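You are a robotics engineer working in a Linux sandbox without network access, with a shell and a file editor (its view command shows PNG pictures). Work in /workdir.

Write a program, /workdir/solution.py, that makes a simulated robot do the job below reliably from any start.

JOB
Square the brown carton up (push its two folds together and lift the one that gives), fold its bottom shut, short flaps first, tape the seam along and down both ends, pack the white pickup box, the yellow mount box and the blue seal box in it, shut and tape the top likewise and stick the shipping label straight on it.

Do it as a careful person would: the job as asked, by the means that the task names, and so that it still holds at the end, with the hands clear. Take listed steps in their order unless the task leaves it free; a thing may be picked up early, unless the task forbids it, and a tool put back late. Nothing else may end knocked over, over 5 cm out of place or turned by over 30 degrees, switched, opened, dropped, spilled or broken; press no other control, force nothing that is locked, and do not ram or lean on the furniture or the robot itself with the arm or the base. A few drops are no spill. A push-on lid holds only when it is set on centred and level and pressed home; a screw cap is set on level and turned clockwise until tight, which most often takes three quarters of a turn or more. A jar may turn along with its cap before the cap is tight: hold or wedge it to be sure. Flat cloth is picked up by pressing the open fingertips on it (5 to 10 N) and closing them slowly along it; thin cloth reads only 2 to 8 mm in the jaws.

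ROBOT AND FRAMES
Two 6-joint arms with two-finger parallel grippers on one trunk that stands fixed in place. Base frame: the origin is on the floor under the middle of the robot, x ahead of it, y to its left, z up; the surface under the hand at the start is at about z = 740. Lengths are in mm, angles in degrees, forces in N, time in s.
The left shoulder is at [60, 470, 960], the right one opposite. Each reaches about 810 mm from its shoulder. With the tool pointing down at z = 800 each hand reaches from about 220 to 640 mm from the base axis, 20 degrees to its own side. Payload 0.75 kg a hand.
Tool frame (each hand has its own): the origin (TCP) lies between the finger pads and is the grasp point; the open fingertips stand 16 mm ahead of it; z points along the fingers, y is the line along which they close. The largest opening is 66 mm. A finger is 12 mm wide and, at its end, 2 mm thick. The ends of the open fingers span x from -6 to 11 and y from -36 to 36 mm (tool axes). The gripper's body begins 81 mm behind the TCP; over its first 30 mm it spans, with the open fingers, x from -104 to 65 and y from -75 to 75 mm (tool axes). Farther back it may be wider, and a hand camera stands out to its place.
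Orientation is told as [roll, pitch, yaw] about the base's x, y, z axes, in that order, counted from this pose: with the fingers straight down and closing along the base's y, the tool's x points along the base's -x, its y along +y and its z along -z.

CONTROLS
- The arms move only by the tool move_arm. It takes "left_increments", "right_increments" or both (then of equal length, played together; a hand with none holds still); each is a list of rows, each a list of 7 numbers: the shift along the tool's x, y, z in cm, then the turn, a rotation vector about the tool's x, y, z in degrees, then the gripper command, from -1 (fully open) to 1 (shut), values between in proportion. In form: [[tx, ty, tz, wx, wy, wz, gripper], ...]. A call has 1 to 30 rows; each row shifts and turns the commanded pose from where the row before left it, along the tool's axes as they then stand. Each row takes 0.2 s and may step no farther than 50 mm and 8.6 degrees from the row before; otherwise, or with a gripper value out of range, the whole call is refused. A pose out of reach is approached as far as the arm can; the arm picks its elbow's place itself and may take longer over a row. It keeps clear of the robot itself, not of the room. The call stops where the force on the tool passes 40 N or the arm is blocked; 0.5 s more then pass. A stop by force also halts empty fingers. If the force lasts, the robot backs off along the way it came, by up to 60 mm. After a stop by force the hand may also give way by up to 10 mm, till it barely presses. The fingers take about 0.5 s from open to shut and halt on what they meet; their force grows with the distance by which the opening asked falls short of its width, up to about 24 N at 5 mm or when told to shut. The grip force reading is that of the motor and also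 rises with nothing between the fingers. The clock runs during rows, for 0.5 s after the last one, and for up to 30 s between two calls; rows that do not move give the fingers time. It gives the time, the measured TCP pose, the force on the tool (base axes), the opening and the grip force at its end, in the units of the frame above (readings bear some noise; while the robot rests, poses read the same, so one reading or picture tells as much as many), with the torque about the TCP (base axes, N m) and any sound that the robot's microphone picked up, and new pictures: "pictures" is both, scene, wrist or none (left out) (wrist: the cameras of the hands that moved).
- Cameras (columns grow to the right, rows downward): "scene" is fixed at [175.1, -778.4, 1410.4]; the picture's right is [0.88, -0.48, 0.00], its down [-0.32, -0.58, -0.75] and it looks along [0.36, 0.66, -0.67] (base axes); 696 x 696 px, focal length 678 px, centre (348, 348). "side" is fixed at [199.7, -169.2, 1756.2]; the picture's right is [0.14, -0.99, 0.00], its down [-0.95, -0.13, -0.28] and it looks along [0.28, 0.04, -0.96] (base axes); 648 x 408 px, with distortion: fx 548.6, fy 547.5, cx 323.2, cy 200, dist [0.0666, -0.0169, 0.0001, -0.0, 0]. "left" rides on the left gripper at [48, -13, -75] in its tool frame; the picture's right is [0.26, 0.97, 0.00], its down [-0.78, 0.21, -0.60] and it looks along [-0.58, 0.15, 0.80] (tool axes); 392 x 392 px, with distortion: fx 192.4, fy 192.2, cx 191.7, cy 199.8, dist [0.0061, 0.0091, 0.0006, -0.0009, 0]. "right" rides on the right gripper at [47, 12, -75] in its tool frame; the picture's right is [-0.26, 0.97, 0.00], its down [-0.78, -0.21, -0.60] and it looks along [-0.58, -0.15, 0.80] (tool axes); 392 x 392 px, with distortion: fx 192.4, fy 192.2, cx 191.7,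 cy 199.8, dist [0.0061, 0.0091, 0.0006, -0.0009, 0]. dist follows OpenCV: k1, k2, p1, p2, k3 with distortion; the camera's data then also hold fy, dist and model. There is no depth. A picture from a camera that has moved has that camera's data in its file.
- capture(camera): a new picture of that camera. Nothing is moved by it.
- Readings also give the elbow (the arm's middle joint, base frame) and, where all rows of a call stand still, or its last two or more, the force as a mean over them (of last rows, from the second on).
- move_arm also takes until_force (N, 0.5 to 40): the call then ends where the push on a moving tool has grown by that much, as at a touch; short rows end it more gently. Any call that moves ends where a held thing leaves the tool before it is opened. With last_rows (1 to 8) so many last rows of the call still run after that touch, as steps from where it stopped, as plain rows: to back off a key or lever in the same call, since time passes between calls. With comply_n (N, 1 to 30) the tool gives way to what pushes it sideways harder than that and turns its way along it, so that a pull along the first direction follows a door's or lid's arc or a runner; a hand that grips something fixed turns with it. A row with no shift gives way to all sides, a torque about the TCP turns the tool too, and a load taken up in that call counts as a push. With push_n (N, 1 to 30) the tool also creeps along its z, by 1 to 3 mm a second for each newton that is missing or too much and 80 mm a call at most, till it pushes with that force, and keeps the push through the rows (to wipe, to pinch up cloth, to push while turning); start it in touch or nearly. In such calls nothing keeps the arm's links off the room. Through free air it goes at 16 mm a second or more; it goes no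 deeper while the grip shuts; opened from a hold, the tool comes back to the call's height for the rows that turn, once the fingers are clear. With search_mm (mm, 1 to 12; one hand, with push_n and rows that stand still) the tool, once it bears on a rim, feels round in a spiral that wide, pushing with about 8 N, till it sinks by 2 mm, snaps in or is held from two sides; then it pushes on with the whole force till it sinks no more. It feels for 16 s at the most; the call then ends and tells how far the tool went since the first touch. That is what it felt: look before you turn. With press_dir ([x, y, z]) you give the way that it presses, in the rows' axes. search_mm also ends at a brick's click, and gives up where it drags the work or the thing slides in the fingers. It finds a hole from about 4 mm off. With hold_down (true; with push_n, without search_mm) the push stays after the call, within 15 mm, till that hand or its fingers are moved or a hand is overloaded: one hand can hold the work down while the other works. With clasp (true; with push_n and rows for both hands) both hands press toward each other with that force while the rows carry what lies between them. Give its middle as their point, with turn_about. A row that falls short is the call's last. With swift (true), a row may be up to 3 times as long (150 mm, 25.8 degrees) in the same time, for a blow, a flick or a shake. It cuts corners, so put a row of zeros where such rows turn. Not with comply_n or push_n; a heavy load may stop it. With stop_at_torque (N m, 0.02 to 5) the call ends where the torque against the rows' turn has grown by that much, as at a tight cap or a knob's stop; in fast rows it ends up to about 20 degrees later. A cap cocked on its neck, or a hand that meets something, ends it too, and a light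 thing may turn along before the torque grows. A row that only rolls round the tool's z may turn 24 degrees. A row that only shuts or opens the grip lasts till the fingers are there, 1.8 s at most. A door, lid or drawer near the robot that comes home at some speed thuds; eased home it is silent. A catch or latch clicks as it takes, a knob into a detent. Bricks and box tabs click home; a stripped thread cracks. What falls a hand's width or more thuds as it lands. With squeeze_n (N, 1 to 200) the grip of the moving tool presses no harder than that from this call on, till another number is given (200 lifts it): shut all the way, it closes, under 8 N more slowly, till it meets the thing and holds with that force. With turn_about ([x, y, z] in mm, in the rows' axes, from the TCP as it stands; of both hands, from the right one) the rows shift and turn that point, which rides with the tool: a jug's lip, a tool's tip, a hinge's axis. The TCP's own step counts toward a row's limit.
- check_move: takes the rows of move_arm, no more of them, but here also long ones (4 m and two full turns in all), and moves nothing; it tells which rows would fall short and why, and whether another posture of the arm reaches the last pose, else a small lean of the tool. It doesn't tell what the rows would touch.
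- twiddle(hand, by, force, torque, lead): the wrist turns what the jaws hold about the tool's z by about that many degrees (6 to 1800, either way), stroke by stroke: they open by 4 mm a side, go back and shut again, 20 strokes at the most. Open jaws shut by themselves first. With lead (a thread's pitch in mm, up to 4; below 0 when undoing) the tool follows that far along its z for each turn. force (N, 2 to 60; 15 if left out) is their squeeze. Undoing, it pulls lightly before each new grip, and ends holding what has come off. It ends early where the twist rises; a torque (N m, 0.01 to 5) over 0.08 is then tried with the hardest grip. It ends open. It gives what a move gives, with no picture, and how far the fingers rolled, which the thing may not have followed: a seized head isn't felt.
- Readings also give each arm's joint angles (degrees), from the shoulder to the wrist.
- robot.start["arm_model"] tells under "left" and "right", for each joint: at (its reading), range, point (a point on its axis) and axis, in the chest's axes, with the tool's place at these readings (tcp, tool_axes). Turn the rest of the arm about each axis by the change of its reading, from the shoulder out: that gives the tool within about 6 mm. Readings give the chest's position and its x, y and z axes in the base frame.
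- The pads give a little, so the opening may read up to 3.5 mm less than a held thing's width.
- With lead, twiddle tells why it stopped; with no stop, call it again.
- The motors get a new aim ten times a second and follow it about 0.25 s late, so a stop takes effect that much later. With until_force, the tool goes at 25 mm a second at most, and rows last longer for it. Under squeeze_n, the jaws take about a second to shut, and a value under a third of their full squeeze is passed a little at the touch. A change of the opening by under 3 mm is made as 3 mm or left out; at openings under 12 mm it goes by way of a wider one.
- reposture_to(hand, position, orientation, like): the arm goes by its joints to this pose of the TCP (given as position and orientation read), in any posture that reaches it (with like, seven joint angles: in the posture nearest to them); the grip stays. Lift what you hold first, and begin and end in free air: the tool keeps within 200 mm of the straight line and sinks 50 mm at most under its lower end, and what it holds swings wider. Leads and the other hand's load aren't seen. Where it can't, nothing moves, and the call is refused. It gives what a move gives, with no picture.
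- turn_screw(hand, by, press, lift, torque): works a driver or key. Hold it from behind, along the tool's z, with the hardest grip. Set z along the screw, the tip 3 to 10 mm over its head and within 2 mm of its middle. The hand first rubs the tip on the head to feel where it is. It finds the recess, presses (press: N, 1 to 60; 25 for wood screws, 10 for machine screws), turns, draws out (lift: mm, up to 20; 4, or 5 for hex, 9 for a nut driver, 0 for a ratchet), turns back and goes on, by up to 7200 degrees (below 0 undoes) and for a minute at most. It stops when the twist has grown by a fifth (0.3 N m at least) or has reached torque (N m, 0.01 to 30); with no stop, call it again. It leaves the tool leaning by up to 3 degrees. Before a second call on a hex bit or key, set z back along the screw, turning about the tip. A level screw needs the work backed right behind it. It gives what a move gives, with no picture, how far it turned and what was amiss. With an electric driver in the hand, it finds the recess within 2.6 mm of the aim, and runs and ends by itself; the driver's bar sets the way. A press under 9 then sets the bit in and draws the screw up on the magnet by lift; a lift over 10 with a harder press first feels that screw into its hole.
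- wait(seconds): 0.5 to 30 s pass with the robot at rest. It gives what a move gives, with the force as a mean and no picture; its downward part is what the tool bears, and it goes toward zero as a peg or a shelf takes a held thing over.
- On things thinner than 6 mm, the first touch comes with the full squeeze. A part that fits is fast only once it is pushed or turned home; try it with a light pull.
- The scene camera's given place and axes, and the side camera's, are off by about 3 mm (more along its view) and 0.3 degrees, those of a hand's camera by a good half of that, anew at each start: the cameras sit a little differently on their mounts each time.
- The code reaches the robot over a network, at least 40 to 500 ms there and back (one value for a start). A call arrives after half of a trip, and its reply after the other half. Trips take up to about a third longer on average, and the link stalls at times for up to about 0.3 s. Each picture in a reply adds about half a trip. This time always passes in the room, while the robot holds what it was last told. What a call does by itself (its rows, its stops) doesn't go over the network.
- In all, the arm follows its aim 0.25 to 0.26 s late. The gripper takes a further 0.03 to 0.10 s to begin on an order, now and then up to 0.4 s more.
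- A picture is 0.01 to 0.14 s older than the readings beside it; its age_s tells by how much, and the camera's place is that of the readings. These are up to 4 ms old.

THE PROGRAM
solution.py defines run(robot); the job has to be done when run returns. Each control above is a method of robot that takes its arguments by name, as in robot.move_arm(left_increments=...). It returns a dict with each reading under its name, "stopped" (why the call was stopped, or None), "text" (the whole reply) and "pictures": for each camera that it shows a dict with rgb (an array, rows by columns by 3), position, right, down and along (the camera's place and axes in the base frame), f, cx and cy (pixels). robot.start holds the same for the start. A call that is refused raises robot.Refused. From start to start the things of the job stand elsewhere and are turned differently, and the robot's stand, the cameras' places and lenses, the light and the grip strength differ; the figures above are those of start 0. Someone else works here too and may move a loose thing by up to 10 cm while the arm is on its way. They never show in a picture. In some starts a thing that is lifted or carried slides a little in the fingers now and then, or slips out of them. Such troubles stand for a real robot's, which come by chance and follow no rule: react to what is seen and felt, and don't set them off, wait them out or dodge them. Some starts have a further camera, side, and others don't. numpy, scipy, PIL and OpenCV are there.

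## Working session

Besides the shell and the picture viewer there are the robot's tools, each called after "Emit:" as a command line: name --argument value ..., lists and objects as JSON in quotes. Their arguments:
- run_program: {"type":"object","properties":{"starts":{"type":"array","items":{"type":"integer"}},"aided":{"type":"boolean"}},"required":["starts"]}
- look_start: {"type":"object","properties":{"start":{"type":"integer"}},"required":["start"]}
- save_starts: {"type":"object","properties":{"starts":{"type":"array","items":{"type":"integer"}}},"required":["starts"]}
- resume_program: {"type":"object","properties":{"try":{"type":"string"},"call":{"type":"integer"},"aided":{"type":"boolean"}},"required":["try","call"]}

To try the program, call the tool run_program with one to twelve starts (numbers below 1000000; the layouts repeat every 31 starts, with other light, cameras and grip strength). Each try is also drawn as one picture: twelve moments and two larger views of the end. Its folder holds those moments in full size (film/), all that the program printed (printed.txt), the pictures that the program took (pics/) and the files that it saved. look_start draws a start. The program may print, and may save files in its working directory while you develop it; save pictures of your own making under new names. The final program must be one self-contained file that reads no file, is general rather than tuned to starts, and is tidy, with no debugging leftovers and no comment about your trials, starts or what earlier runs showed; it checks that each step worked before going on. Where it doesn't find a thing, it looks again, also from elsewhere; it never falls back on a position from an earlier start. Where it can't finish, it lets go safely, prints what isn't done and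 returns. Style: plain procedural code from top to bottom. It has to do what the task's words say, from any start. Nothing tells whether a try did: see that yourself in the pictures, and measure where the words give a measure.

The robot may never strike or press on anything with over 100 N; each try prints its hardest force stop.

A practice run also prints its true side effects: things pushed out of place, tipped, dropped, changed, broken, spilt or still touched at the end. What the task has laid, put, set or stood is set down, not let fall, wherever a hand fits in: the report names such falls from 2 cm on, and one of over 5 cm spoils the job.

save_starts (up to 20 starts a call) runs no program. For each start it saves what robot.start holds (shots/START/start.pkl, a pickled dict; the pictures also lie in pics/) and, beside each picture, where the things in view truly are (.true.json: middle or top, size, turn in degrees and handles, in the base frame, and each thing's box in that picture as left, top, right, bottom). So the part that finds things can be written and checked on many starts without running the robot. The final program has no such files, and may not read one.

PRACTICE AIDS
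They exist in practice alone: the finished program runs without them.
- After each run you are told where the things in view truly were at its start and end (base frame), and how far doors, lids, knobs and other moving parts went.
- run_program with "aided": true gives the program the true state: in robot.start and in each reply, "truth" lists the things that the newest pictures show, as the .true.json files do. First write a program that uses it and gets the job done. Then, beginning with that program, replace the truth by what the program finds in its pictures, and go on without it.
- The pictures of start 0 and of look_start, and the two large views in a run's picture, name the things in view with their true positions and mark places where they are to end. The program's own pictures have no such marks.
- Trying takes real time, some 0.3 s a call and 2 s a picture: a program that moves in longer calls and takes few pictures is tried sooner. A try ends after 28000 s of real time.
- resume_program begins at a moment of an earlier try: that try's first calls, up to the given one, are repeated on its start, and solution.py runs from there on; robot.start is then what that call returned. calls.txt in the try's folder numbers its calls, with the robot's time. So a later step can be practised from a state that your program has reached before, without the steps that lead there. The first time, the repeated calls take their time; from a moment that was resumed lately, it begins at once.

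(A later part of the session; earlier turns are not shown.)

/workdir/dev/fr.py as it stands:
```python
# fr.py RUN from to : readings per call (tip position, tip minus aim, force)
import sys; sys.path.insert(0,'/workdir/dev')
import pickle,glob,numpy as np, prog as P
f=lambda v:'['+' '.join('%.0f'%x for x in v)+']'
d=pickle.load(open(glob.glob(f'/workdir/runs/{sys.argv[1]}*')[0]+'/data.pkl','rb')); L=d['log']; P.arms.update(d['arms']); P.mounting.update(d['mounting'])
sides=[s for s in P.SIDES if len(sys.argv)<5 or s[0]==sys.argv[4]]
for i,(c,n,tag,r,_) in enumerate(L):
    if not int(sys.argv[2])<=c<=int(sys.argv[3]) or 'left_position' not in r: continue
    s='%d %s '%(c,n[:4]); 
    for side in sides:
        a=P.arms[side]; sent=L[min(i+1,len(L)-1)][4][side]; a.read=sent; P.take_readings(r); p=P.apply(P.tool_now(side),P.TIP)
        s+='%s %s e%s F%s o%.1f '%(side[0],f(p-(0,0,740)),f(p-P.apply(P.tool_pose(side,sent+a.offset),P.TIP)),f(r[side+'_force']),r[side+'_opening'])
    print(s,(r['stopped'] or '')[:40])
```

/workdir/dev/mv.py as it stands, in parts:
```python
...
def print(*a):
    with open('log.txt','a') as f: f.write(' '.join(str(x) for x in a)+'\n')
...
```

```bash
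cd /workdir; cat dev/p/1_0motion.py
```

```text
# ---------------------------------------------------------------- moving the arms

TABLE = 740.0
FIXTURES = {"stand": cuboid((-420, -700, 735), (178, 700, 835)),
            "table": cuboid((-500, -1500, 640), (1500, 1500, TABLE))}
REST = np.array([5.0, -15, 85, 0, 100, 5])

# What is known of the arms and of the things on the table; run() fills these in.
world = SimpleNamespace(robot=None)
arms = {}
things = {}


def say(text):
    print(text, flush=True)


def take_readings(reply):
    for side, arm in arms.items():
        if side + "_position" in reply:
            turn = Rotation.from_euler("xyz", reply[side + "_orientation"], degrees=True).as_matrix()
            coarse = np.delete(reply[side + "_joint angles"], 2)
            fine = joints_for(side, mounting[side] @ pose(reply[side + "_position"], turn @ DOWN), coarse)
            arm.read = fine if fine is not None and np.abs(fine - coarse).max() < 1.5 else coarse
            arm.opening = reply[side + "_opening"]
    return reply


def ask(control, **arguments):
    try:
        return take_readings(getattr(world.robot, control)(**arguments))
    except world.robot.Refused as why:
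        raise Trouble(str(why)) from None


def check_grips():
    """Fingers that have shut on nothing have lost what they held; it lies about where the hand is."""
    for side, arm in arms.items():
        if arm.opening < arm.least:
            name = arm.held
            if name:
                things[name].frame = on_table(*place_of(tool_now(side) @ arm.hold))
            arm.held, arm.load, arm.least = None, None, -1
            raise Dropped(f"the {name or 'flap'} slipped out of the {side} hand")


def joints_now(side):
    return arms[side].read + arms[side].offset


def joints_aimed(side):
    return arms[side].sent + arms[side].offset


def tool_now(side):
    return tool_pose(side, joints_now(side))


def tool_aimed(side):
    return tool_pose(side, joints_aimed(side))


def posture_for(side, tool, later=()):
    """The posture for a pose, with the wrist turned so that the later poses keep the joints off their limits."""
    def room(joints):
        least = margin(joints)
        for pose_ahead in later:
            joints = joints_for(side, eased(side, pose_ahead, 2), joints)
            least = min(least, margin(joints))
        return min(least, 25)

    joints = joints_for(side, tool)
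    if joints is not None:
        joints = max(joints, wrap(joints * (1, 1, 1, 1, -1, 1) + (0, 0, 0, 180, 0, 180)), key=room)
    if margin(joints) < 0:
        raise Trouble(f"the {side} hand cannot reach {np.round(tool[:3, 3])}")
    return joints


def order_for(side, joints):
    """The pose to tell the robot for these readings of the joints."""
    return inverse(mounting[side]) @ tool_pose(side, joints)


def orders_for(side, poses):
    """What to tell the robot so that the hand goes through the poses, despite its sag and the joints' friction."""
    arm, orders = arms[side], []
    joints, way = arm.sent, arm.way
    for goal in poses:
        before, joints = joints, joints_for(side, eased(side, goal, 2, 15), joints + arm.offset)
        if joints is None or margin(joints - arm.offset) < -1.5:
            raise Trouble(f"the {side} hand cannot reach {np.round(goal[:3, 3])}")
        tool, points, spindles = chain(side, joints)
        torques = HAND_WEIGHT * (np.cross(spindles, apply(tool, -100 * Z) - points) @ Z)
        if arm.held == GUN:
            torques += GUN_WEIGHT * (np.cross(spindles, apply(tool @ arm.hold, GUN_MIDDLE) - points) @ Z)
        joints = np.clip(joints - arm.offset, *(LIMITS + (0.2, -0.2)).T)
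        way = np.clip(way + (joints - before) / 0.2, -1, 1)
        orders.append(order_for(side, joints + np.degrees(torques / 1000 / STIFFNESS) + way * FRICTION))
    return orders, joints, way


def apart(a, b, step, turn):
    return max(norm(b[:3, 3] - a[:3, 3]) / step, norm(rotation_vector(a[:3, :3].T @ b[:3, :3])) / turn)


def divided(stages, step, turn):
    """The stages from the second on, with as many between them as keeps the steps and turns this small."""
    return [{side: blend(a[side], b[side], share) for side in a} for a, b in zip(stages, stages[1:])
            for share in shares(int(max(apart(a[side], b[side], step, turn) for side in a)) + 1)]


def rows_for(side, orders):
    steps = [inverse(a[side]) @ b[side] for a, b in zip(orders, orders[1:])]
    return [[*(step[:3, 3] / 10).tolist(), *rotation_vector(step[:3, :3]).tolist(), 1 - 2 * arms[side].jaws / OPEN]
            for step in steps]


def move(*stages, step=30, turn=7, pause=0, **options):
    """Moves through the stages, each a pose for one hand or both, and gives what was heard on the way."""
    sides, heard, done, shortfalls = list(stages[0]), "", 0, 0
    path = divided([{side: tool_aimed(side) for side in sides}, *stages], step, turn) + [stages[-1]] * pause
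    plans = {side: orders_for(side, [stage[side] for stage in path]) for side in sides}
    orders = [{side: arms[side].told for side in sides}]
    orders += divided(orders + [{side: plans[side][0][k] for side in sides} for k in range(len(path))], 49, 8.4)
    while done < len(orders) - 1:
        part = orders[done:done + 31]
        reply = ask("move_arm", **{side + "_increments": rows_for(side, part) for side in sides}, **options)
        heard += str(reply.get("heard") or "")
        short = [int(re.search(r"\d+", text)[0]) for key, text in reply.items() if "out of reach" in key]
        shortfalls += bool(short)
        if reply["stopped"] or shortfalls > 4:
            stand_still(sides)
            check_grips()
            # Card that only lay between open fingers also counts as a held thing when it leaves them.
            if "held thing" not in (reply["stopped"] or ""):
                raise Trouble(reply["stopped"] or "a hand cannot follow its way")
            rest_of_path = path[min(nearest(path, tool_now) + 1, len(path) - 1):]
            return heard + move(*rest_of_path, step=step + 1, turn=turn + 0.1, **options)
        if short:
            done += min(short) + nearest(part[min(short):], lambda side: order_for(side, arms[side].read))
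            done = min(done + 1, len(orders) - 1)
            note("short", short, done, len(orders))
            for side in sides:
                restate(side, [order[side] for order in orders[:done + 1]])
        else:
            done += len(part) - 1
    for side in sides:
        arm = arms[side]
        arm.told, arm.way = orders[-1][side], plans[side][2]
        arm.sent = joints_for(side, tool_pose(side, plans[side][1]), arm.read)
    check_grips()
    return heard


def nearest(stages, pose_of):
    return int(np.argmin([sum(apart(pose_of(side), stage[side], 10, 3) for side in stage) for stage in stages]))


def stand_still(sides):
    """After a stop, the robot aims at where the hands are."""
    for side in sides:
        arm = arms[side]
        arm.sent, arm.told, arm.way = arm.read.copy(), order_for(side, arm.read), np.zeros(6)


def restate(side, orders=None):
    """Tells the robot the hand's aim outright: the last of the orders, in the posture that they lead to.

    Steps that are added up let the aim wander, and can lose their way where the wrist is straight.
    """
    arm = arms[side]
    joints = arm.sent
    for order in orders or [arm.told]:
        joints = joints_for(side, eased(side, mounting[side] @ order, 1), joints)
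    turn = Rotation.from_matrix(order[:3, :3] @ DOWN).as_euler("xyz", degrees=True)
    try:
        ask("reposture_to", hand=side, position=order[:3, 3].tolist(), orientation=turn.tolist(),
            like=np.insert(joints, 2, 0).tolist())
    except Trouble:
        ask("wait", seconds=0.5)


def settle(goals, within=1.5, tries=2):
    """Takes out the sag and the friction by which the soft arms fall short of their aim."""
    for _ in range(tries):
        better = {}
        for side, goal in goals.items():
            joints = joints_for(side, goal, joints_now(side))
            if norm(goal[:3, 3] - tool_now(side)[:3, 3]) > within and joints is not None:
                better[side] = tool_pose(side, joints_aimed(side) + joints - joints_now(side))
        if better:
            move(better)


def near(goals, within):
    return all(norm(apply(goal, TIP) - apply(tool_now(side), TIP)) < within for side, goal in goals.items())


def go(*stages, **options):
    move(*stages, **options)
    settle(stages[-1])


def pushing(side, tool, force, at=TIP):
    """The aim that makes the soft arm push with this force at the hand's point `at` when it stands at `tool`."""
    tool = eased(side, tool, 6, 15)
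    joints = joints_for(side, tool, joints_aimed(side))
    if joints is None:
        raise Trouble(f"the {side} hand cannot reach {np.round(tool[:3, 3])}")
    _, points, spindles = chain(side, joints)
    torques = np.cross(spindles, apply(tool, at) - points) @ force / 1000
    return tool_pose(side, joints + np.degrees(torques / STIFFNESS))


def jaws(sides, opening, squeeze=200):
    for side in sides:
        arms[side].jaws, arms[side].least = float(np.clip(opening, 0, OPEN)), -1
    move({side: tool_aimed(side) for side in sides}, pause=2, squeeze_n=squeeze)


def grip(sides, width, squeeze=200):
    """Shuts the fingers, and tells whether they hold something about that wide."""
    jaws(sides, 0, squeeze)
    held = all(0.72 * width < arms[side].opening + 1.5 < width + 6 for side in sides)
    for side in sides if held else ():
        arms[side].least = max(arms[side].opening - 8, 0.8)
    return held


def raised(goals, height):
    return {side: shifted(goal, height * Z) for side, goal in goals.items()}


def withdraw(sides, shift):
    move({side: eased(side, shifted(tool_aimed(side), shift), 2) for side in sides})


def obstacles(but=()):
    known = [solid for name, thing in things.items() if name not in but and thing.frame is not None
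             for solid in placed(thing.frame, thing.solids)]
    return known + world.doubtful + [solid for name, solid in FIXTURES.items() if name not in but]


def arm_points(side, joints):
    """Points of the hand with its load, and points along the middle of the arm's links."""
    tool, points, _ = chain(side, joints)
    hand = hand_points(max(arms[side].opening, arms[side].jaws))
    if arms[side].load is not None:
        hand = np.vstack([hand, arms[side].load])
    return apply(tool, hand), np.vstack([np.linspace(points[2], points[3], 12), np.linspace(points[1], points[2], 8)])


def clearance(side, postures, solids, other=None):
    """The least room that the arm has in these postures, from the solids and from the other arm."""
    hand, links = (np.vstack(part) for part in zip(*(arm_points(side, joints) for joints in postures)))
    far_hand, far_links = map(cKDTree, arm_points(OTHER[side], joints_now(OTHER[side]) if other is None else other))
    room = [gap(hand, solids), gap(links, solids) - 30]
    for tree, points, thickness in ((far_hand, hand, 0), (far_hand, links, 30),
                                    (far_links, hand, 30), (far_links, links, 60)):
        room.append(tree.query(points, distance_upper_bound=thickness + 60)[0].min() - thickness)
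    return min(room)


def between(a, b):
    return [a + (b - a) * share for share in shares(int(np.abs(b - a).max() / 4.5) + 1)]


def room_for(stages, but=()):
    """The least room that the arms have in the stages, from their joints' limits and from everything known."""
    solids, least = obstacles(but), 999
    for stage in stages:
        postures = {side: joints_for(side, tool) for side, tool in stage.items()}
        least = min(least, *(4 * (margin(joints) - 3) for joints in postures.values()))
        if least < 0:
            break
        least = min(least, *(clearance(side, [joints], solids, postures.get(OTHER[side], REST))
                             for side, joints in postures.items()))
    return least


def travel(side, goal, want=25):
    """Takes a hand to a pose, or to a posture, by a way that keeps clear of everything known."""
    start, end = joints_aimed(side), goal if goal.ndim == 1 else posture_for(side, goal)
    solids = obstacles()
    ends = [(tool_pose(side, joints), clearance(side, [joints], solids) - 2) for joints in (start, end)]
    if ends[1][1] < 0:
        raise Trouble(f"the {side} hand has no room where it is to go")
    least = min(5, *(room for _, room in ends)) - 1

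    def retreats(joints):
        tool = tool_pose(side, joints)
        back = unit((SHOULDER[side] - tool[:3, 3]) * (1, 1, 0))
        shifts = (60 * Z, 140 * Z, 90 * (back + Z), 200 * back + 130 * Z, 100 * back + 240 * Z, -70 * tool[:3, 2])
        vias = [joints_for(side, eased(side, shifted(tool, shift)), joints) for shift in shifts]
        return [[]] + [[via] for via in vias if margin(via) > 6]

    def grade(a, b):
        """From 0 for the least room that will do to 1 for all that is wanted, which is less near the way's ends."""
        groups = {}
        for joints in between(a, b):
            close = [room for tool, room in ends if apart(tool_pose(side, joints), tool, 70, 25) < 1]
            groups.setdefault(min([want, *close]), []).append(joints)
        return min((clearance(side, group, solids) - least) / (wanted - least) for wanted, group in groups.items())

    routes = [[start, *a, *middle, *b, end] for a in retreats(start) for b in retreats(end) for middle in ([], [REST])]
    grades, best, most = {}, None, 0
    for route in sorted(routes, key=lambda r: np.abs(np.diff(r, axis=0)).max(1).sum()):
        room = 1
        for a, b in zip(route, route[1:]):
            if room > most:
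                key = a.tobytes() + b.tobytes()
                if key not in grades:
                    grades[key] = grade(a, b)
                room = min(room, grades[key])
        if room > most:
            best, most = route, room
    if best is None:
        raise Trouble(f"the {side} hand finds no free way")
    note("way", most, least)
    postures = [joints for a, b in zip(best, best[1:]) for joints in between(a, b)]
    move(*({side: tool_pose(side, joints)} for joints in postures), step=46, turn=8.2)
    restate(side)


def rest(*sides):
    for side in sides:
        if np.abs(joints_aimed(side) - REST).max() > 8:
            travel(side, REST)


def bring(stage, *later):
    """Takes both hands to their poses, with the wrists turned as suits the later stages, and the freer hand first."""
    postures = {side: posture_for(side, tool, [ahead[side] for ahead in later]) for side, tool in stage.items()}
    for side in sorted(stage, key=lambda side: -clearance(side, [postures[side]], [])):
        if clearance(side, [postures[side]], []) < 25:
            rest(OTHER[side])
        travel(side, postures[side])


def wake(robot):
    vars(world).update(robot=robot, packed=[], packing=None, doubtful=[], flaws=[], home_of_gun=None,
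                       label="on its feeder")
    things.clear()
    for side in SIDES:
        mounting[side] = np.eye(4)
        arms[side] = SimpleNamespace(offset=np.zeros(6), held=None, load=None, jaws=OPEN, least=-1)
    take_readings(robot.start)
    stand_still(SIDES)
    for side, arm in arms.items():
        arm.lens = arm.mount = inverse(tool_now(side)) @ camera_in(robot.start["pictures"][side])
```

```bash
cd /workdir; python3 dev/fr.py 094_start113 890 902 r; grep -n "FEEDER" dev/p/*.py | head -20; grep -n "PAD =\|TIP =" dev/p/*.py; grep -h "label way" runs/094*/log.txt runs/090*/log.txt runs/088*/log.txt; sed -n 865,872p runs/094_start113/calls.txt | cut -c1-250; ls runs/094_start113 | grep -v ck | head -80 | tr '\n' ' '
```

```text
890 move r [366 -393 180] e[-0 0 0] F[2 1 3] o33.0  
891 move r [293 -409 102] e[1 0 1] F[6 2 -2] o33.0  
892 repo r [293 -409 102] e[1 0 1] F[6 3 -2] o33.0  
893 move r [297 -408 82] e[-1 -0 -0] F[1 0 6] o33.0  
894 move r [319 -403 69] e[-2 -0 -1] F[-5 -1 6] o33.0  
895 move r [321 -403 71] e[-0 -1 -1] F[-2 -1 3] o33.0  
896 move r [322 -402 72] e[0 0 1] F[-9 -3 6] o9.9  
897 move r [297 -408 117] e[-25 -5 46] F[-0 -3 -0] o0.0  
898 repo r [297 -408 128] e[-25 -5 56] F[1 -4 -5] o0.3  
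899 move r [296 -408 160] e[-1 -1 -0] F[3 0 -7] o0.3  
902 move r [359 -37 359] e[61 370 199] F[1 0 5] o0.3  
dev/p/1a_shapes.py:80:CARTON, GUN, FEEDER, LEAFLET = "brown carton", "tape gun", "label feeder", "leaflet"
dev/p/1a_shapes.py:91:    FEEDER: [cuboid((-33, -60, 0), (85, 60, 75)), cuboid((-57, -38, 0), (57, 38, 75))],
dev/p/3_survey.py:26:LOOKS = {FEEDER: (white, 75, oblong(114, 76, 14), [[LABEL]], range(-90, 90, 5)),
dev/p/3_survey.py:204:    for name in (FEEDER, GUN):
dev/p/8_pack.py:137:    inspect(FEEDER, RIGHT)
dev/p/8_pack.py:138:    feeder = things[FEEDER].frame @ pose(75 * Z)
dev/p/8_pack.py:157:    left_behind = locate(FEEDER, [snapshot(RIGHT)], (feeder[:2, 3] - 150, feeder[:2, 3] + 150))
dev/p/8_pack.py:158:    if left_behind is not None and apart(left_behind, things[FEEDER].frame, 12, 8) < 1:
dev/p/8_pack.py:191:    place, merit = best_place(evidence, points, LOOKS[FEEDER][2], 80, range(-90, 90))
862 1854 label way 50 0 1.40
890 1908 label way 50 0 1.40
979 1833 label way 34 0 3
1050 2085 label way 30 0 3
905 1899 label way 30 0 3
903 1658 label way 30 0 3
984 1897 label way 30 0 3
886 1878 label way 30 0 3
911 1922 label way 30 0 3
913 1724 label way 30 0 3
897 1731 label way 30 0 3
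904 1632 label way 30 0 3
940 2157 label way 30 0 3
918 1728 label way 30 0 3
907 1859 label way 30 0 3
1109 2418 label way 30 0 3
914 1693 label way 30 0 3
911 1891 label way 30 0 3
950 2118 label way 30 0 3
901 1800 label way 30 0 3
1092 1994 label way 30 0 3
928 1694 label way 30 0 3
1022 2064 label way 30 0 3
880 1868 label way 30 0 3
896 1631 label way 30 0 3
836 1924 label way 50 0 1.40
922 1700 label way 30 0 3
972 1837 label way 30 0 3
957 1918 label way 30 0 3
1465 3050 label way 30 0 3
865 1861.5 s move_arm
866 1863.1 s move_arm
867 1864.1 s move_arm
868 1865.5 s move_arm
869 1865.8 s capture
870 1867.0 s move_arm
871 1868.0 s move_arm
872 1870.0 s move_arm
calls.txt data.pkl film film.png log.txt pics printed.txt s0131_brown_carton.jpg s0165_brown_carton.jpg s0202_brown_carton.jpg s0232_brown_carton.jpg s0262_brown_carton.jpg s0282_brown_carton.jpg s0310_brown_carton.jpg s0336_held.jpg s0410_brown_carton.jpg s0436_brown_carton.jpg s0453_tape.jpg s0482_brown_carton.jpg s0510_brown_carton.jpg s0534_brown_carton.jpg s0638_brown_carton.jpg s0660_brown_carton.jpg s0690_brown_carton.jpg s0714_brown_carton.jpg s0740_held.jpg s0816_brown_carton.jpg s0841_brown_carton.jpg s0858_tape.jpg s0869_trouble.jpg s0886_brown_carton.jpg s0900_peeled.jpg s0926_laid.jpg s0972_brown_carton.jpg s0996_end.jpg solution.py 
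```

```bash
cd /workdir; cat dev/p/1a_shapes.py; cat dev/h.py
```

```text
# ---------------------------------------------------------------- the things' shapes

# The carton's own frame: x along the front wall, y towards the far end, z towards the back wall.
LONG, SHORT, FLAP, CARD = 220.0, 150.0, 75.0, 3.5
HINGE = {"front": 50.5, "right": 47.0, "back": 50.5, "left": 47.0}  # of a wall's flaps, from the wall's middle
OPEN_END, FAR_END = -1, 1  # the end that is being worked on, and the other one
FLAT = 2.0


def carton_shape(skew=90.0, flaps=None):
    """Walls and flaps, from the angle between the walls and the angle of each bent flap, keyed by wall and end."""
    across = SHORT * np.array([cos(skew), 0, sin(skew)])
    corner = -(across + LONG * X) / 2
    walls = {"front": (pose(corner), LONG), "right": (pose(corner + LONG * X, ry(-skew)), SHORT),
             "back": (pose(-corner, ry(180)), LONG), "left": (pose(corner + across, ry(180 - skew)), SHORT)}
    solids = []
    for name, (frame, length) in walls.items():
        solids.append(cuboid((0, -HINGE[name], -CARD), (length, HINGE[name], 0), frame))
        for end in (OPEN_END, FAR_END):
            hinge = pose(end * HINGE[name] * Y, rx(end * (flaps or {}).get((name, end), 0)))
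            solids.append(cuboid((3, 0, -CARD), (length - 3, end * FLAP, 0), frame @ hinge))
    return solids


def disc(centre, radius, low, high, slices=8):
    half = radius * np.array([cos(90 / slices), sin(90 / slices)])
    return [cuboid((*-half, low), (*half, high), pose((*centre, 0), rz(180 * k / slices))) for k in range(slices)]


def standing(size):
    return [cuboid((-size[0] / 2, -size[1] / 2, 0), (size[0] / 2, size[1] / 2, size[2]))]


def on_table(x, y, yaw):
    return pose((x, y, TABLE), rz(yaw))


def place_of(frame):
    return np.array([*frame[:2, 3], bearing(frame[:2, 0])])


def carton_frame(place, upright, solids):
    """The frame of a carton that lies on its front wall, or stands on its far end, at this x, y and yaw."""
    attitude = pose(orientation=rx(-90 * upright))
    return on_table(*place) @ shifted(attitude, -corners(placed(attitude, solids))[..., 2].min() * Z)


def set_carton(place=None):
    carton = things[CARTON]
    carton.solids = carton_shape(carton.skew, carton.flaps)
    carton.frame = carton_frame(place_of(carton.frame) if place is None else place, carton.upright, carton.solids)


def carton_state(**changes):
    carton = things[CARTON]
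    now = {"place": place_of(carton.frame), "upright": carton.upright, "skew": carton.skew, "flaps": dict(carton.flaps)}
    return SimpleNamespace(**{**now, **changes})


def solids_of(state):
    solids = carton_shape(state.skew, state.flaps)
    return placed(carton_frame(state.place, state.upright, solids), solids)


def foresee(*changes):
    """Notes the states in which the next action may leave the carton, besides the one that it is in."""
    things[CARTON].others = [carton_state(**change) for change in ({}, *changes)]


def foresee_flaps(*bends):
    foresee(*({"flaps": {**things[CARTON].flaps, **flaps}} for flaps in bends))


def is_shut(end):
    return things[CARTON].flaps.get(("front", end), 0) > 75


# All other things have their frame on the table, under their middle.
CARTON, GUN, FEEDER, LEAFLET = "brown carton", "tape gun", "label feeder", "leaflet"
BOXES = {"white box": (110, 40, 34), "yellow box": (85, 46, 40), "blue box": (56, 56, 30)}
FLAT_SHAPE = placed(pose((CARD + SHORT * sin(FLAT) / 2) * Z), carton_shape(FLAT))

LABEL = cuboid((-57, -38, 74.5), (57, 38, 75))
GUN_RED = disc((37, 7.5), 37.8, 52.5, 53.5) + [cuboid((-151, -31.5, 15), (-21.5, -9, 42))]
GUN_WEIGHT, GUN_MIDDLE = 4.2, np.array([25, -5, 29])
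ROLLER, ROLLER_RADIUS = np.array([141.5, -50.5, 29]), 12.0
SHAPES = {
    GUN: [*disc((37, 7.5), 55, 0, 58, 4), cuboid((-153, -31, 14), (-22, -9, 44)), cuboid((-45, -40, 0), (125, 0, 4)),
          cuboid((90, -45, 0), (135, -20, 56)), *disc(ROLLER[:2], ROLLER_RADIUS, 0, 56, 2)],
    FEEDER: [cuboid((-33, -60, 0), (85, 60, 75)), cuboid((-57, -38, 0), (57, 38, 75))],
    LEAFLET: [cuboid((0, -212, 0), (110, 212, 325), pose(orientation=ry(35))), cuboid((0, -212, 0), (195, 212, 20))],
    **{name: standing(size) for name, size in BOXES.items()}}

# dev harness: taps the robot, logs, keeps views and truth, checkpoints
import os; os.environ['OMP_NUM_THREADS']=os.environ['OPENBLAS_NUM_THREADS']='1'
import sys,os,pickle,time,traceback,copy,glob,numpy as np,cv2
cv2.setNumThreads(1)
sys.path.insert(0,'/workdir/dev')
import prog as P, lay
from scipy.spatial.transform import Rotation as Rot
np.set_printoptions(suppress=True,precision=0,linewidth=250)
D=dict(calls=0,truth={},first={},views=[],log=[],clock=0.,tag='',last={},scene=set())
def fmt(x):
    if isinstance(x,(float,np.floating)): return '%.2f'%x if abs(x)<1.5 else '%.0f'%x
    if isinstance(x,(np.ndarray,tuple,list)): return '['+' '.join('%.0f'%v if not isinstance(v,str) else v for v in np.ravel(x))+']'
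    return str(x)
def log(*a):
    with open('log.txt','a') as f: f.write('%d %.0f '%(D['calls'],D['clock'])+' '.join(map(fmt,a))+'\n')
def _say(t):
    tb=sys.exc_info()[2]; log('SAY',t,str([(x.name,x.lineno) for x in traceback.extract_tb(tb) if x.name!='g'][1:]) if tb else '')
    if tb: scene('trouble')
P.say=_say
class Tap:
    def __init__(s,r): s.r=r; s.start=r.start; s.Refused=r.Refused; s.see(r.start)
    def see(s,r):
        D['clock']=r.get('clock',D['clock'])
        if r.get('truth') and (r.get('pictures') or not D['last']):
            D['last']={t['name']:t for t in r['truth']}; D['truth'].update(D['last'])
            if D['tag'] in('','find_things'):
                for k,t in D['last'].items(): D['first'].setdefault(k,t)
    def __getattr__(s,n):
        def f(**k):
            r=getattr(s.r,n)(**k); D['calls']+=1; s.see(r)
            D['log'].append((D['calls'],n,D['tag'],{a:b for a,b in r.items() if a not in('pictures','text','truth')},{s:a.sent.copy() for s,a in P.arms.items()}))
            if r.get('stopped'): log('STOP',r['stopped'][:100])
            if r.get('heard') and 'rip' not in str(r['heard']): log('heard',str(r['heard'])[:60])
            return r
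        return f
def true_carton(t=None):
    t=t or D['last']; X,Y,Z=np.eye(3); th=next((t['brown carton %s wall'%n]['now'] for n in('left','right') if 'brown carton %s wall'%n in t),87)
    e=np.array([P.cos(th),0,P.sin(th)]); n=np.array([-e[2],0,e[0]]); A=[];B=[]
    for k,m in {'front':-75*e-1.75*Z,'back':75*e+1.75*Z,'left':-110*X+1.75*n,'right':110*X-1.75*n}.items():
        w=t.get('brown carton' if k=='front' else f'brown carton {k} wall')
        if w: A.append(m); B.append(w['centre'])
        for end,s in(('bottom',-1),('top',1)):
            w=t.get(f'brown carton {k} {end} flap')
            if w and 'pivot' in w: A.append(m+s*Y*P.HINGE[k]); B.append(w['pivot'])
    if len(A)<3: return None,th
    A=np.array(A);B=np.array(B,float); R=Rot.align_vectors(B-B.mean(0),A-A.mean(0))[0].as_matrix(); return P.pose(B.mean(0)-R@A.mean(0),R),th
def carton_text():
    K,th=true_carton(); t=D['last']
    return 'true '+(fmt(P.place_of(K))+' z%.0f'%K[2,3] if K is not None else '')+' sk%.0f '%th+' '.join(n[13]+n.split()[3][0].upper()+'%.0f'%v['now'] for n,v in sorted(t.items(),key=lambda x:x[0].split()[::-1]) if 'flap' in n and 'now' in v and abs(v['now'])>1.5)
def scene(tag=''):
    p=P.world.robot.capture(camera='scene')['pictures']['scene']; cv2.imwrite('s%04d_%s.jpg'%(D['calls'],tag.replace(' ','_')),p['rgb'][...,::-1]); log('scene',tag,carton_text())
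def note(*a):
    if a[0]=='way' and a[1]>=1: return
    x=()
    if a[0]==P.CARTON: x=(carton_text(),)
    elif a[0] in lay.NAMES:
        F=lay.frame(D['truth'],a[0])
        if F is not None:
            e=a[1]-P.place_of(F); e[2]=P.wrap(e[2],360 if a[0]==P.GUN else 90 if 'blue' in a[0] else 180); x=('err',e)
    log(*a,*x)
    if a[0] in D['scene']: scene(a[0])
P.note=note
_snap=P.snapshot
def snapshot(side,*a,**k):
    v=_snap(side,*a,**k); w=P.SimpleNamespace(**{k:x for k,x in vars(v).items() if k not in('colour','red','green','blue','hidden')})
    w.truth=D['last']; w.tag=D['tag']; w.call=D['calls']; w.hold=getattr(P.arms[side],'hold',None); w.carton=copy.deepcopy(P.things.get(P.CARTON)); D['views'].append(w); return v
P.snapshot=snapshot
def state(): return dict(arms=P.arms,things=P.things,mounting=P.mounting,world={k:v for k,v in vars(P.world).items() if k!='robot'},calls=D['calls'],truth=D['truth'],first=D['first'])
def wrapf(name):
    f=getattr(P,name)
    def g(*a,**k):
        old,D['tag']=D['tag'],name; log('>>',name,*[x for x in a if isinstance(x,str)]); pickle.dump(state(),open('ck%d.pkl'%D['calls'],'wb'))
        try: return f(*a,**k)
        finally: D['tag']=old
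    setattr(P,name,g); P.STEPS[:]=[(s[0],g if s[1] is f else s[1],*s[2:]) for s in P.STEPS]
for n in 'find_things make_room pick put drag push_folds_together overbend stand_up swing fold_short_flaps start_back_flap shut_long_flaps run_tape tip_over spread_long_flaps pack stick_label put_gun_back free_hands search tape_is_whole hold_shut_carton peel_label lay_label lies_inside move_away slide_free'.split():
    if hasattr(P,n): wrapf(n)
def restore(robot,run,call):
    d=pickle.load(open(glob.glob(f'/workdir/runs/{run}*')[0]+f'/ck{call}.pkl','rb'))
    P.arms.update(d['arms']); P.things.update(d['things']); P.mounting.update(d['mounting']); vars(P.world).update(doubtful=[],packing=None,flaws=[],label='on its feeder'); vars(P.world).update(d['world']); P.world.robot=robot
    for a in P.arms.values(): vars(a).setdefault('least',-1)
    if P.CARTON in P.things: vars(P.things[P.CARTON]).setdefault('others',[])
    D.update(calls=call,truth=d['truth'],first=d['first'],tag='resumed')
def steps(a,b=None):
    for s in P.STEPS[a:b]:
        if not P.accomplish(*s): log('GAVE UP',s[0]); return
def guard(f):
    def run(robot):
        t=time.time(); r=Tap(robot)
        try: f(r)
        except Exception as e:
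            tb=traceback.extract_tb(sys.exc_info()[2]); log('ERROR',str([(x.name,x.lineno) for x in tb[1:] if x.name!='g']),repr(e))
            try: scene('error')
            except Exception: pass
        log('end, real %.0f s, cpu %.0f'%(time.time()-t,time.process_time())); pickle.dump(dict(state(),views=D['views'],log=D['log']),open('data.pkl','wb'))
    return run
def true_roller():
    """true roller place, lean and roll in the seam's frame (aided, takes a scene picture)"""
    r=P.world.robot.capture(camera='scene'); t={x['name']:x for x in r['truth']}; g=t.get('red tape gun')
    if not g: return ('unseen',)
    K=true_carton(t)[0]; S=P.seam_frame() ; c,h=P.apply(P.inverse(S),[g['centre'],g['handles'][0]])
    G=(P.inverse(S)@P.tool_now('left')@P.arms['left'].hold)[:3,:3]; C,H=np.array([0,0,29.]),np.array([-93,-20,29.])
    zt=P.unit(G[:,2]*(1,1,0))*P.sin(g['tilt'])+P.Z*P.cos(g['tilt'])
    R=Rot.align_vectors([P.unit(h-c),zt],[P.unit(H-C),P.Z],[5,1])[0].as_matrix()
    return 'TRUE',c+R@(P.ROLLER-C),'l%.0f'%P.bearing((-R[2,0],-R[0,0])),'tilt',g['tilt'],'o%.1f'%P.arms['left'].opening,'K',(P.apply(P.inverse(S),K[:3,3])[:2] if K is not None else '')
def watch_roller():
    def n(*a):
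        if a[0]=='roller': log('r',a[2],a[4][:9],*true_roller())
        else: note(*a)
    P.note=n
```

```bash
cd /workdir; grep -n "PAD" dev/p/0_geometry.py dev/p/1_0motion.py dev/p/4_handling.py | head -5; for d in runs/094_*; do c=$(grep peeled $d/log.txt | head -1 | cut -d' ' -f1); echo $d; python3 dev/fr.py $(basename $d) $((c-3)) $c r | cut -c1-80; done 2>&1 | head -70; python3 -c "
import cv2
a=cv2.imread('/workdir/runs/094_start113/s0869_trouble.jpg'); print(a.shape); cv2.imwrite('/tmp/a.png',a)"
```

```text
dev/p/0_geometry.py:170:TIP, PAD, TIP_EDGE = np.array([3.5, 0, 16]), np.array([3.5, 0, 10]), np.array([9.5, 0, 16])
runs/094_start113
896 move r [322 -402 72] e[0 0 1] F[-9 -3 6] o9.9  
897 move r [297 -408 117] e[-25 -5 46] F[-0 -3 -0] o0.0  
898 repo r [297 -408 128] e[-25 -5 56] F[1 -4 -5] o0.3  
899 move r [296 -408 160] e[-1 -1 -0] F[3 0 -7] o0.3  
runs/094_start114
983 move r [352 -449 71] e[-1 0 -1] F[-3 1 7] o32.7  
984 move r [353 -450 71] e[-1 -0 -1] F[-2 -2 7] o32.7  
985 move r [355 -450 74] e[0 -1 2] F[-12 -1 9] o5.4  
986 move r [330 -450 163] e[-1 -1 1] F[-0 1 -6] o0.0  
runs/094_start120
1055 move r [488 -351 84] e[-1 1 -1] F[-5 -4 4] o32.8  
1056 move r [508 -354 72] e[-1 0 0] F[-6 -3 3] o32.8  
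1057 move r [511 -354 79] e[2 1 7] F[-13 -3 14] o2.0  
1058 move r [486 -351 161] e[-0 -1 -1] F[-1 -0 -7] o0.0  
runs/094_start125
911 move r [484 -395 73] e[-1 1 1] F[-6 -2 5] o33.4  
912 move r [485 -396 73] e[-1 2 2] F[-6 -3 5] o33.4  
913 move r [485 -396 74] e[-0 1 3] F[-11 -2 10] o3.4  
914 move r [464 -384 160] e[-1 -0 -2] F[0 1 -8] o0.2  
runs/094_start131
909 move r [451 -297 70] e[-2 -1 -2] F[-5 -2 3] o33.0  
910 move r [452 -297 71] e[-1 -1 -3] F[-0 0 1] o33.0  
911 move r [454 -295 78] e[1 1 4] F[-7 -1 10] o3.0  
912 move r [428 -298 160] e[-1 -1 -2] F[-1 -0 -8] o0.2  
runs/094_start132
989 move r [544 -285 84] e[-1 1 1] F[-7 -4 5] o32.7  
990 move r [564 -294 73] e[-1 0 1] F[-7 -5 4] o32.7  
991 move r [566 -293 78] e[1 2 6] F[-10 -3 10] o2.3  
992 move r [542 -286 157] e[-1 -1 -5] F[1 -1 -8] o0.0  
runs/094_start138
890 move r [428 -461 83] e[-1 0 -1] F[-3 -2 6] o32.9  
891 move r [449 -472 71] e[-1 1 -1] F[-6 -1 4] o32.9  
892 move r [450 -472 74] e[0 1 2] F[-10 1 8] o4.0  
893 move r [428 -462 162] e[-1 -0 -0] F[0 0 -7] o0.2  
runs/094_start143
916 move r [514 -462 73] e[-1 -1 1] F[-6 -0 4] o32.8  
917 move r [513 -462 71] e[-1 -1 -1] F[-7 -1 4] o32.8  
918 move r [518 -462 80] e[3 -2 9] F[-16 -1 17] o0.0  
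919 move r [489 -462 160] e[-2 -0 -2] F[0 -1 -9] o0.0  
runs/094_start48
917 move r [490 -363 85] e[-1 -0 1] F[-6 -4 5] o32.8  
918 move r [509 -376 72] e[-1 -0 -0] F[-7 -4 6] o32.8  
919 move r [509 -376 74] e[-1 -0 2] F[-8 -1 8] o4.7  
920 move r [490 -365 159] e[-2 -2 -3] F[0 -0 -7] o0.2  
runs/094_start53
903 move r [444 -409 70] e[-2 -0 -3] F[-5 -0 2] o32.9  
904 move r [445 -410 71] e[-2 -2 -4] F[-2 -1 -9] o32.9  
905 move r [449 -410 81] e[1 -1 6] F[-11 -1 8] o1.8  
906 move r [421 -407 161] e[-2 -0 -1] F[-0 2 -8] o0.0  
runs/094_start54
910 move r [544 -309 83] e[0 2 -1] F[3 1 -1] o33.0  
911 move r [563 -319 72] e[-1 -1 -0] F[-6 -3 4] o33.0  
912 move r [563 -318 72] e[-0 -0 -0] F[-10 -4 7] o5.3  
913 move r [540 -311 158] e[-2 -1 -4] F[-1 1 -7] o0.3  
runs/094_start60
947 move r [452 -490 70] e[-1 -0 -3] F[-3 -0 -6] o32.4  
948 move r [453 -491 74] e[-1 0 -2] F[-2 -0 -10] o32.4  
949 move r [456 -492 83] e[3 -1 8] F[-8 0 9] o0.0  
950 move r [428 -491 161] e[-1 0 -1] F[0 -1 -10] o0.0  
(696, 696, 3)
```

View /tmp/a.png

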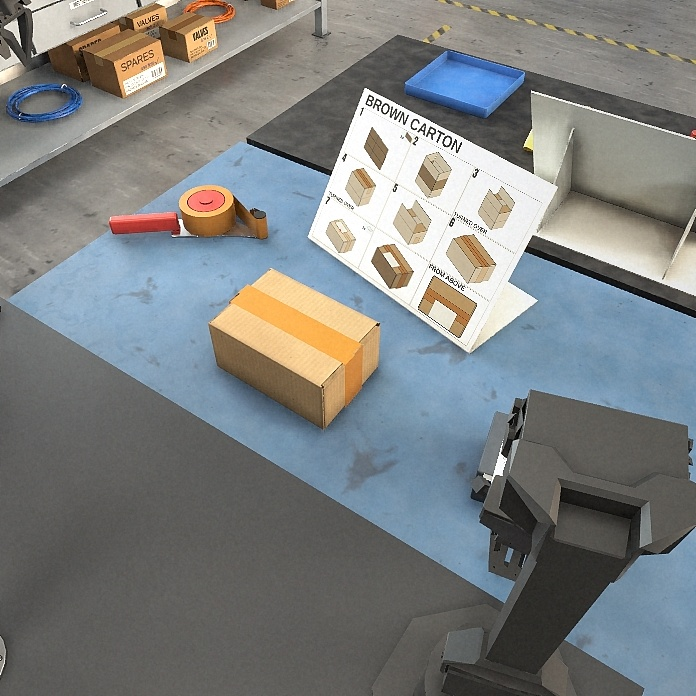

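```bash
cd /workdir; dev/l 094_start120 . 900 | awk '$1>=360 && $1<=560' | cut -c1-150 | head -120
```

```text
366 700 brown carton [396 8 -87 89 36] 1.14 true [396 8 -87] z866 sk88 bB36 lB82 rB88
367 700 scene brown carton true [396 8 -87] z866 sk88 lB82
367 700 >> shut_long_flaps
382 732 back flap down [55 -44 8] [54 -35 9]
391 752 long flaps [-16 23 7] [54 -41 7]
393 759 held [55 1 3]
394 759 scene held true [377 17 -134] z866 sk87 bB90 fB90 lB90 rB90 fT13
394 759 >> run_tape
394 759 >> pick tape gun left
398 765 tape gun [529 341 -36] 2 err [0 5 -1]
403 774 tape gun [530 341 -36] 2 err [1 5 -1]
408 784 STOP stopped in row 6 (left hand): the held thing left the tool; the commanded pose is now the measured o
408 784 SAY Taking it up again: the tape gun slipped out of the left hand. [('pick', 1280), ('move', 387), ('check_grips', 297)]
409 784 scene trouble true [380 18 -134] z866 sk87 bB87 fB89 lB90 rB90
410 785 >> pick tape gun left
414 791 tape gun [510 339 -37] 2 err [0 5 -1]
420 801 tape gun [511 340 -37] 2 err [1 6 -1]
430 826 roller [10 190 -45] [10 191 -43] [0 -0 -2] 
431 830 roller [10 109 -45] [10 113 -46] [0 -3 -1] 
432 831 roller [10 109 -45] [10 110 -45] [1 -4 -1] 
433 832 roller [0 125 -40] [2 120 -41] [-1 -1 -0] 
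434 835 roller [-60 115 40] [-60 116 41] [-1 -2 -1] 
435 838 roller [-160 0 40] [-160 1 43] [-1 -3 -3] 
436 840 roller [-155 0 -35] [-156 -1 -43] [-0 -2 3] 
437 841 roller [-145 0 -52] [-144 -1 -55] [-1 -2 5] 
438 842 roller [-126 0 -52] [-122 -1 -52] [-1 -1 5] 
439 844 roller [-122 0 -30] [-121 0 -34] [-1 -1 8] rip
440 845 roller [-122 0 -8] [-117 -3 -8] [-1 1 8] 
441 846 roller [-122 0 -52] [-118 -1 -47] [-1 2 5] rip
442 848 roller [-122 0 -30] [-113 1 -34] [-1 2 7] 
443 849 roller [-122 0 -8] [-112 -2 -7] [-1 3 7] rip
444 852 roller [-122 0 16] [-109 0 27] [-1 3 -1] 
445 853 roller [-97 0 31] [-110 7 26] [9 -2 3] 
446 854 roller [-97 0 31] [-109 6 28] [18 -7 5] 
447 855 roller [-97 0 31] [-109 4 31] [25 -9 5] 
448 856 roller [-97 0 31] [-89 -4 35] [20 -6 2] 
449 858 roller [-95 0 16] [-93 6 -3] [18 -11 0] 
450 859 roller [-95 0 16] [-93 5 -8] [17 -14 0] 
451 862 roller [-130 0 31] [-129 -12 35] [-0 -6 -2] 
452 864 roller [-87 0 31] [-87 -4 23] [0 -3 3] 
453 865 roller [-87 0 31] [-87 -1 26] [0 -2 6] 
454 867 roller [-85 0 16] [-93 8 -8] [6 -8 0] 
455 868 roller [-85 0 16] [-93 6 -8] [12 -12 0] 
456 871 roller [-130 0 31] [-129 -10 34] [-1 -5 -2] 
457 873 roller [-77 0 31] [-86 -1 22] [7 -4 4] 
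458 874 roller [-77 0 31] [-87 1 27] [14 -4 7] 
459 875 roller [-77 0 31] [-86 3 31] [20 -6 6] 
460 876 roller [-77 0 31] [-86 2 31] [25 -8 6] 
461 878 roller [-77 0 31] [-82 -1 32] [25 -7 5] 
462 879 roller [-75 0 16] [-77 6 -5] [25 -11 0] 
463 880 roller [-75 0 16] [-77 5 -8] [25 -15 0] rip
464 884 roller [-130 0 31] [-129 -13 35] [-1 -6 -3] 
464 884 SAY Could not shut and tape its bottom: the roller does not get over the near edge. [('shut_and_tape', 2028), ('run_tape', 1959)]
465 884 scene trouble true [413 44 -133] z866 sk89 bB79 fB84 lB89 rB89
465 884 >> free_hands
468 888 heard snap
469 889 STOP stopped in row 2 (left hand): the force on the tool passed its limit at 40 N (the readings are from 
470 890 STOP stopped in row 3 (left hand): the force on the tool passed its limit at 40 N (the readings are from 
476 900 >> put left
497 953 brown carton [412 49 -132 89 52 51] 1.10 true [412 46 -132] z866 sk89 bB52 fB52 lB88 rB88
498 953 scene brown carton true [411 45 -132] z866 sk87 fB52 lB88
498 953 >> shut_long_flaps
498 953 >> swing
520 1003 brown carton [387 13 -136 90 50 51] 1.14 true [388 10 -136] z866 sk90 bB52 fB52 lB87 rB87
521 1003 scene brown carton true  sk87 
528 1016 back flap down [54 -35 7] [54 -35 9]
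536 1030 long flaps [-15 23 7] [54 -34 7]
538 1037 held [55 -2 3]
539 1037 scene held true [379 20 -136] z866 sk90 bB90 fB90 lB90 rB90 bT-4 fT10
539 1037 >> run_tape
539 1037 >> pick tape gun left
543 1046 tape gun [518 335 -36] 2 err [245 467 70]
547 1054 tape gun [518 335 -36] 2 err [1 6 -0]
555 1078 roller [10 190 -45] [9 190 -42] [1 0 -2] 
556 1081 roller [10 109 -45] [11 114 -47] [0 -3 -1] 
557 1082 roller [10 109 -45] [11 110 -47] [-1 -4 0] 
558 1083 roller [0 125 -40] [1 121 -39] [-2 -1 0] 
559 1086 roller [-60 115 40] [-60 115 41] [-2 -2 -0] 
560 1089 roller [-160 0 40] [-160 2 44] [-1 -3 -3] 
```

```bash
cd /workdir; cat dev/p/4_handling.py
```

```text
# ---------------------------------------------------------------- picking up and putting down

GRIP_DEPTH = 21
GUN_HANDLE, GUN_GRIP = 22, np.array([-48.0, -20, 24])


def gun_hold(droop=40):
    """The gun's frame in the tool's; it is gripped at a slant, and can pivot between the pads."""
    return pose(orientation=ry(-droop) @ np.diag([1.0, -1, -1])) @ pose(-GUN_GRIP)


def holds_for(name):
    """The ways to hold a thing, each as its frame in the tool's frame."""
    if name == GUN:
        return [gun_hold()]
    length, width, height = BOXES[name]
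    hold = pose((TIP[0] + (length - width) / 8, 0, TIP[2] - GRIP_DEPTH + height), DOWN)
    return [hold @ pose(orientation=rz(turn)) for turn in range(0, 360, 90 if length == width else 180)]


def grasp_room(name, side, frame, hold):
    tool = frame @ inverse(hold)
    return room_for([{side: tool}, {side: shifted(tool, 45 * Z)}], [name, "table"])


def over(side, tool, height):
    return eased(side, shifted(tool, height * Z))


def slide_free(name, side):
    """Presses on a box that stands too close to something to be gripped, and drags it away."""
    frame, goal, (length, _, height) = things[name].frame, free_place(name, []), BOXES[name]
    if goal is None:
        raise Trouble(f"there is no free place for the {name}")
    shift = goal[:3, 3] - frame[:3, 3]

    def room(tool):
        return room_for([{side: shifted(tool, step)} for step in (45 * Z, 0 * Z, shift / 2, shift)], [name, "table"])

    jaws([side], 22)
    slants = [(0, 0), *((14, towards) for towards in range(0, 360, 90))]
    tools = [frame @ leaning(np.array([along * length, 0, height]), tilt, towards, towards + roll)
             for along, (tilt, towards), roll in product((0, -0.22, 0.22), slants, (90, 270, 0, 180))]
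    tool = max(tools, key=lambda tool: min(room(tool), 8))
    if room(tool) < 1:
        raise Trouble(f"the {side} hand cannot get at the {name}")
    travel(side, over(side, tool, 70))
    go({side: shifted(tool, 12 * Z)}, step=12)
    move({side: pushing(side, tool, -6 * Z)}, step=6)
    aim = shift
    for _ in range(2):
        move({side: pushing(side, shifted(tool, aim), 3 * unit(shift) - 6 * Z)}, step=6)
        slid = (tool_now(side) - tool)[:3, 3] * (1, 1, 0)
        aim = aim + np.clip(shift - slid, -20, 20)
    things[name].frame = shifted(frame, slid)
    move({side: shifted(tool_now(side), 15 * Z)}, {side: over(side, tool_now(side), 70)}, step=10)
    jaws([side], OPEN)


def clear_handle(side):
    """Moves any box that lies so close to the gun's handle that a finger would come down on it."""
    zones = [cuboid((-25, -42, -30), (30, 42, 25), things[GUN].frame @ inverse(gun_hold()))]
    for name in BOXES:
        if things[name].frame is not None and gap_of(name, zones) < 30:
            inspect(name, side)
            if gap_of(name, zones) < 0:
                move_away(name, side, zones + work_zones())


def pick(name, side, later=lambda hold: 999):
    """Takes a thing up; later(hold) tells how much room that hold leaves where the thing is to go."""
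    thing, arm, last_place = things[name], arms[side], np.zeros(2)
    width = GUN_HANDLE if name == GUN else BOXES[name][1]
    jaws([side], OPEN)
    for _ in range(6):
        inspect(name, side)
        if name == GUN:
            clear_handle(side)
        hold = max(holds_for(name), key=lambda hold: min(grasp_room(name, side, thing.frame, hold), later(hold)))
        if name in BOXES and grasp_room(name, side, thing.frame, hold) < 3:
            slide_free(name, side)
            continue
        tool = thing.frame @ inverse(hold)
        travel(side, over(side, tool, 70))
        go({side: shifted(tool, (45 if name == GUN else 32) * Z)}, step=15)
        middle = thing.frame[:2, 3]
        frame = locate(name, [snapshot(side)], (middle - 200, middle + 200), 0.45)
        # Glare can hide it from here; then it is enough that it has stayed where it was at the last approach.
        if frame is None and norm(middle - last_place) < 8:
            frame = thing.frame
        last_place = middle
        if frame is not None and norm(frame[:2, 3] - middle) < 10:
            grasps = [frame @ inverse(other) for other in holds_for(name)]
            tool = min(grasps, key=lambda grasp: apart(grasp, tool, 1, 1))
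            go({side: shifted(tool, 25 * Z)}, step=10)
            lower(side, tool)
            if tool_now(side)[2, 3] < tool[2, 3] + 7:
                if grip([side], width, 200 if name == GUN else 10):
                    arm.held, arm.hold, arm.origin = name, hold, tool @ hold
                    arm.load, thing.frame = apply(hold, wire(thing.solids, 15)), None
                    if name == GUN and world.home_of_gun is None:
                        world.home_of_gun = arm.origin
                    move({side: over(side, tool, 60)}, step=10)
                    return
                jaws([side], OPEN)
        move({side: over(side, tool, 70)}, step=20)
    raise Trouble(f"the {name} could not be gripped")


def lower(side, tool):
    """Takes the hand straight to a pose near by, with the allowance for sag that its aim has now."""
    move({side: shifted(tool, tool_aimed(side)[:3, 3] - tool_now(side)[:3, 3])}, step=7)


def carry(name, side, use, later=lambda hold: 999):
    """Takes a thing up, unless it is in the hand, and uses it; where it slips out, takes it up again."""
    for tries_left in (2, 1, 0):
        try:
            if arms[side].held is None:
                pick(name, side, later)
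            return use()
        except Dropped as why:
            if not tries_left:
                raise
            say(f"Taking it up again: {why}.")
            withdraw([side], 50 * Z)


def let_go(side, opening=OPEN):
    arm = arms[side]
    things[arm.held].frame = on_table(*place_of(tool_now(side) @ arm.hold))
    arm.held = arm.load = None
    jaws([side], opening)


def put(side, frame):
    """Sets the held thing down on the table."""
    arm = arms[side]
    tool = frame @ inverse(arm.hold)
    travel(side, over(side, tool, 100 if arm.held == GUN else 70))
    go({side: shifted(tool, (60 if arm.held == GUN else 20) * Z)}, step=15)
    move({side: tool}, step=8)
    if tool_now(side)[2, 3] > tool[2, 3] + 3:
        lower(side, shifted(tool, -2 * Z))
    let_go(side)
    move({side: shifted(tool, 35 * Z)}, {side: over(side, tool, 80)}, step=15)


def free_place(name, zones):
    """The nearest place for a thing that is on the table, out of the zones, and where a hand can get at it."""
    thing, side, solids = things[name], mover_of(name), obstacles([name, "table"]) + zones
    x, y, yaw = place_of(thing.frame)
    outline_of_thing, choice = wire(thing.solids, 25), []
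    turns = range(-45, 46, 15) if name == GUN else (0, 45, 90, 135)
    for spot in product(range(270, 660, 20), range(-640, 641, 20), yaw + np.array(turns)):
        if 230 < norm(spot[:2] - SHOULDER[side][:2]) < 530 and inside_table(spot) > 45:
            choice.append((norm(np.subtract(spot, (x, y, yaw))), spot))
    for room, (_, spot) in product((28, 12), sorted(choice)):
        frame = on_table(*spot)
        if (gap(apply(frame, outline_of_thing), solids) > room
                and min(map(inside_table, footprint(frame, thing.solids))) > 10
                and max(grasp_room(name, side, frame, hold) for hold in holds_for(name)) > room / 2):
            return frame
    return None


def mover_of(name):
    return LEFT if name == GUN else side_of(things[name].frame[:2, 3] + (0, 100))


def in_the_way(zones):
    return [name for name in (GUN, *BOXES) if gap_of(name, zones) < 0]


def gap_of(name, zones):
    return gap(apply(things[name].frame, wire(things[name].solids, 15)), zones)


def move_away(name, side, zones):
    frame = free_place(name, zones)
    if frame is None:
        raise Trouble(f"there is no free place for the {name}")
    carry(name, side, lambda: put(side, frame), lambda hold: grasp_room(name, side, frame, hold))


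def clear(zones):
    """Moves the boxes and the gun that are in the zones out of them."""
    for name in in_the_way(zones):
        rest(OTHER[mover_of(name)])
        move_away(name, mover_of(name), zones)
```

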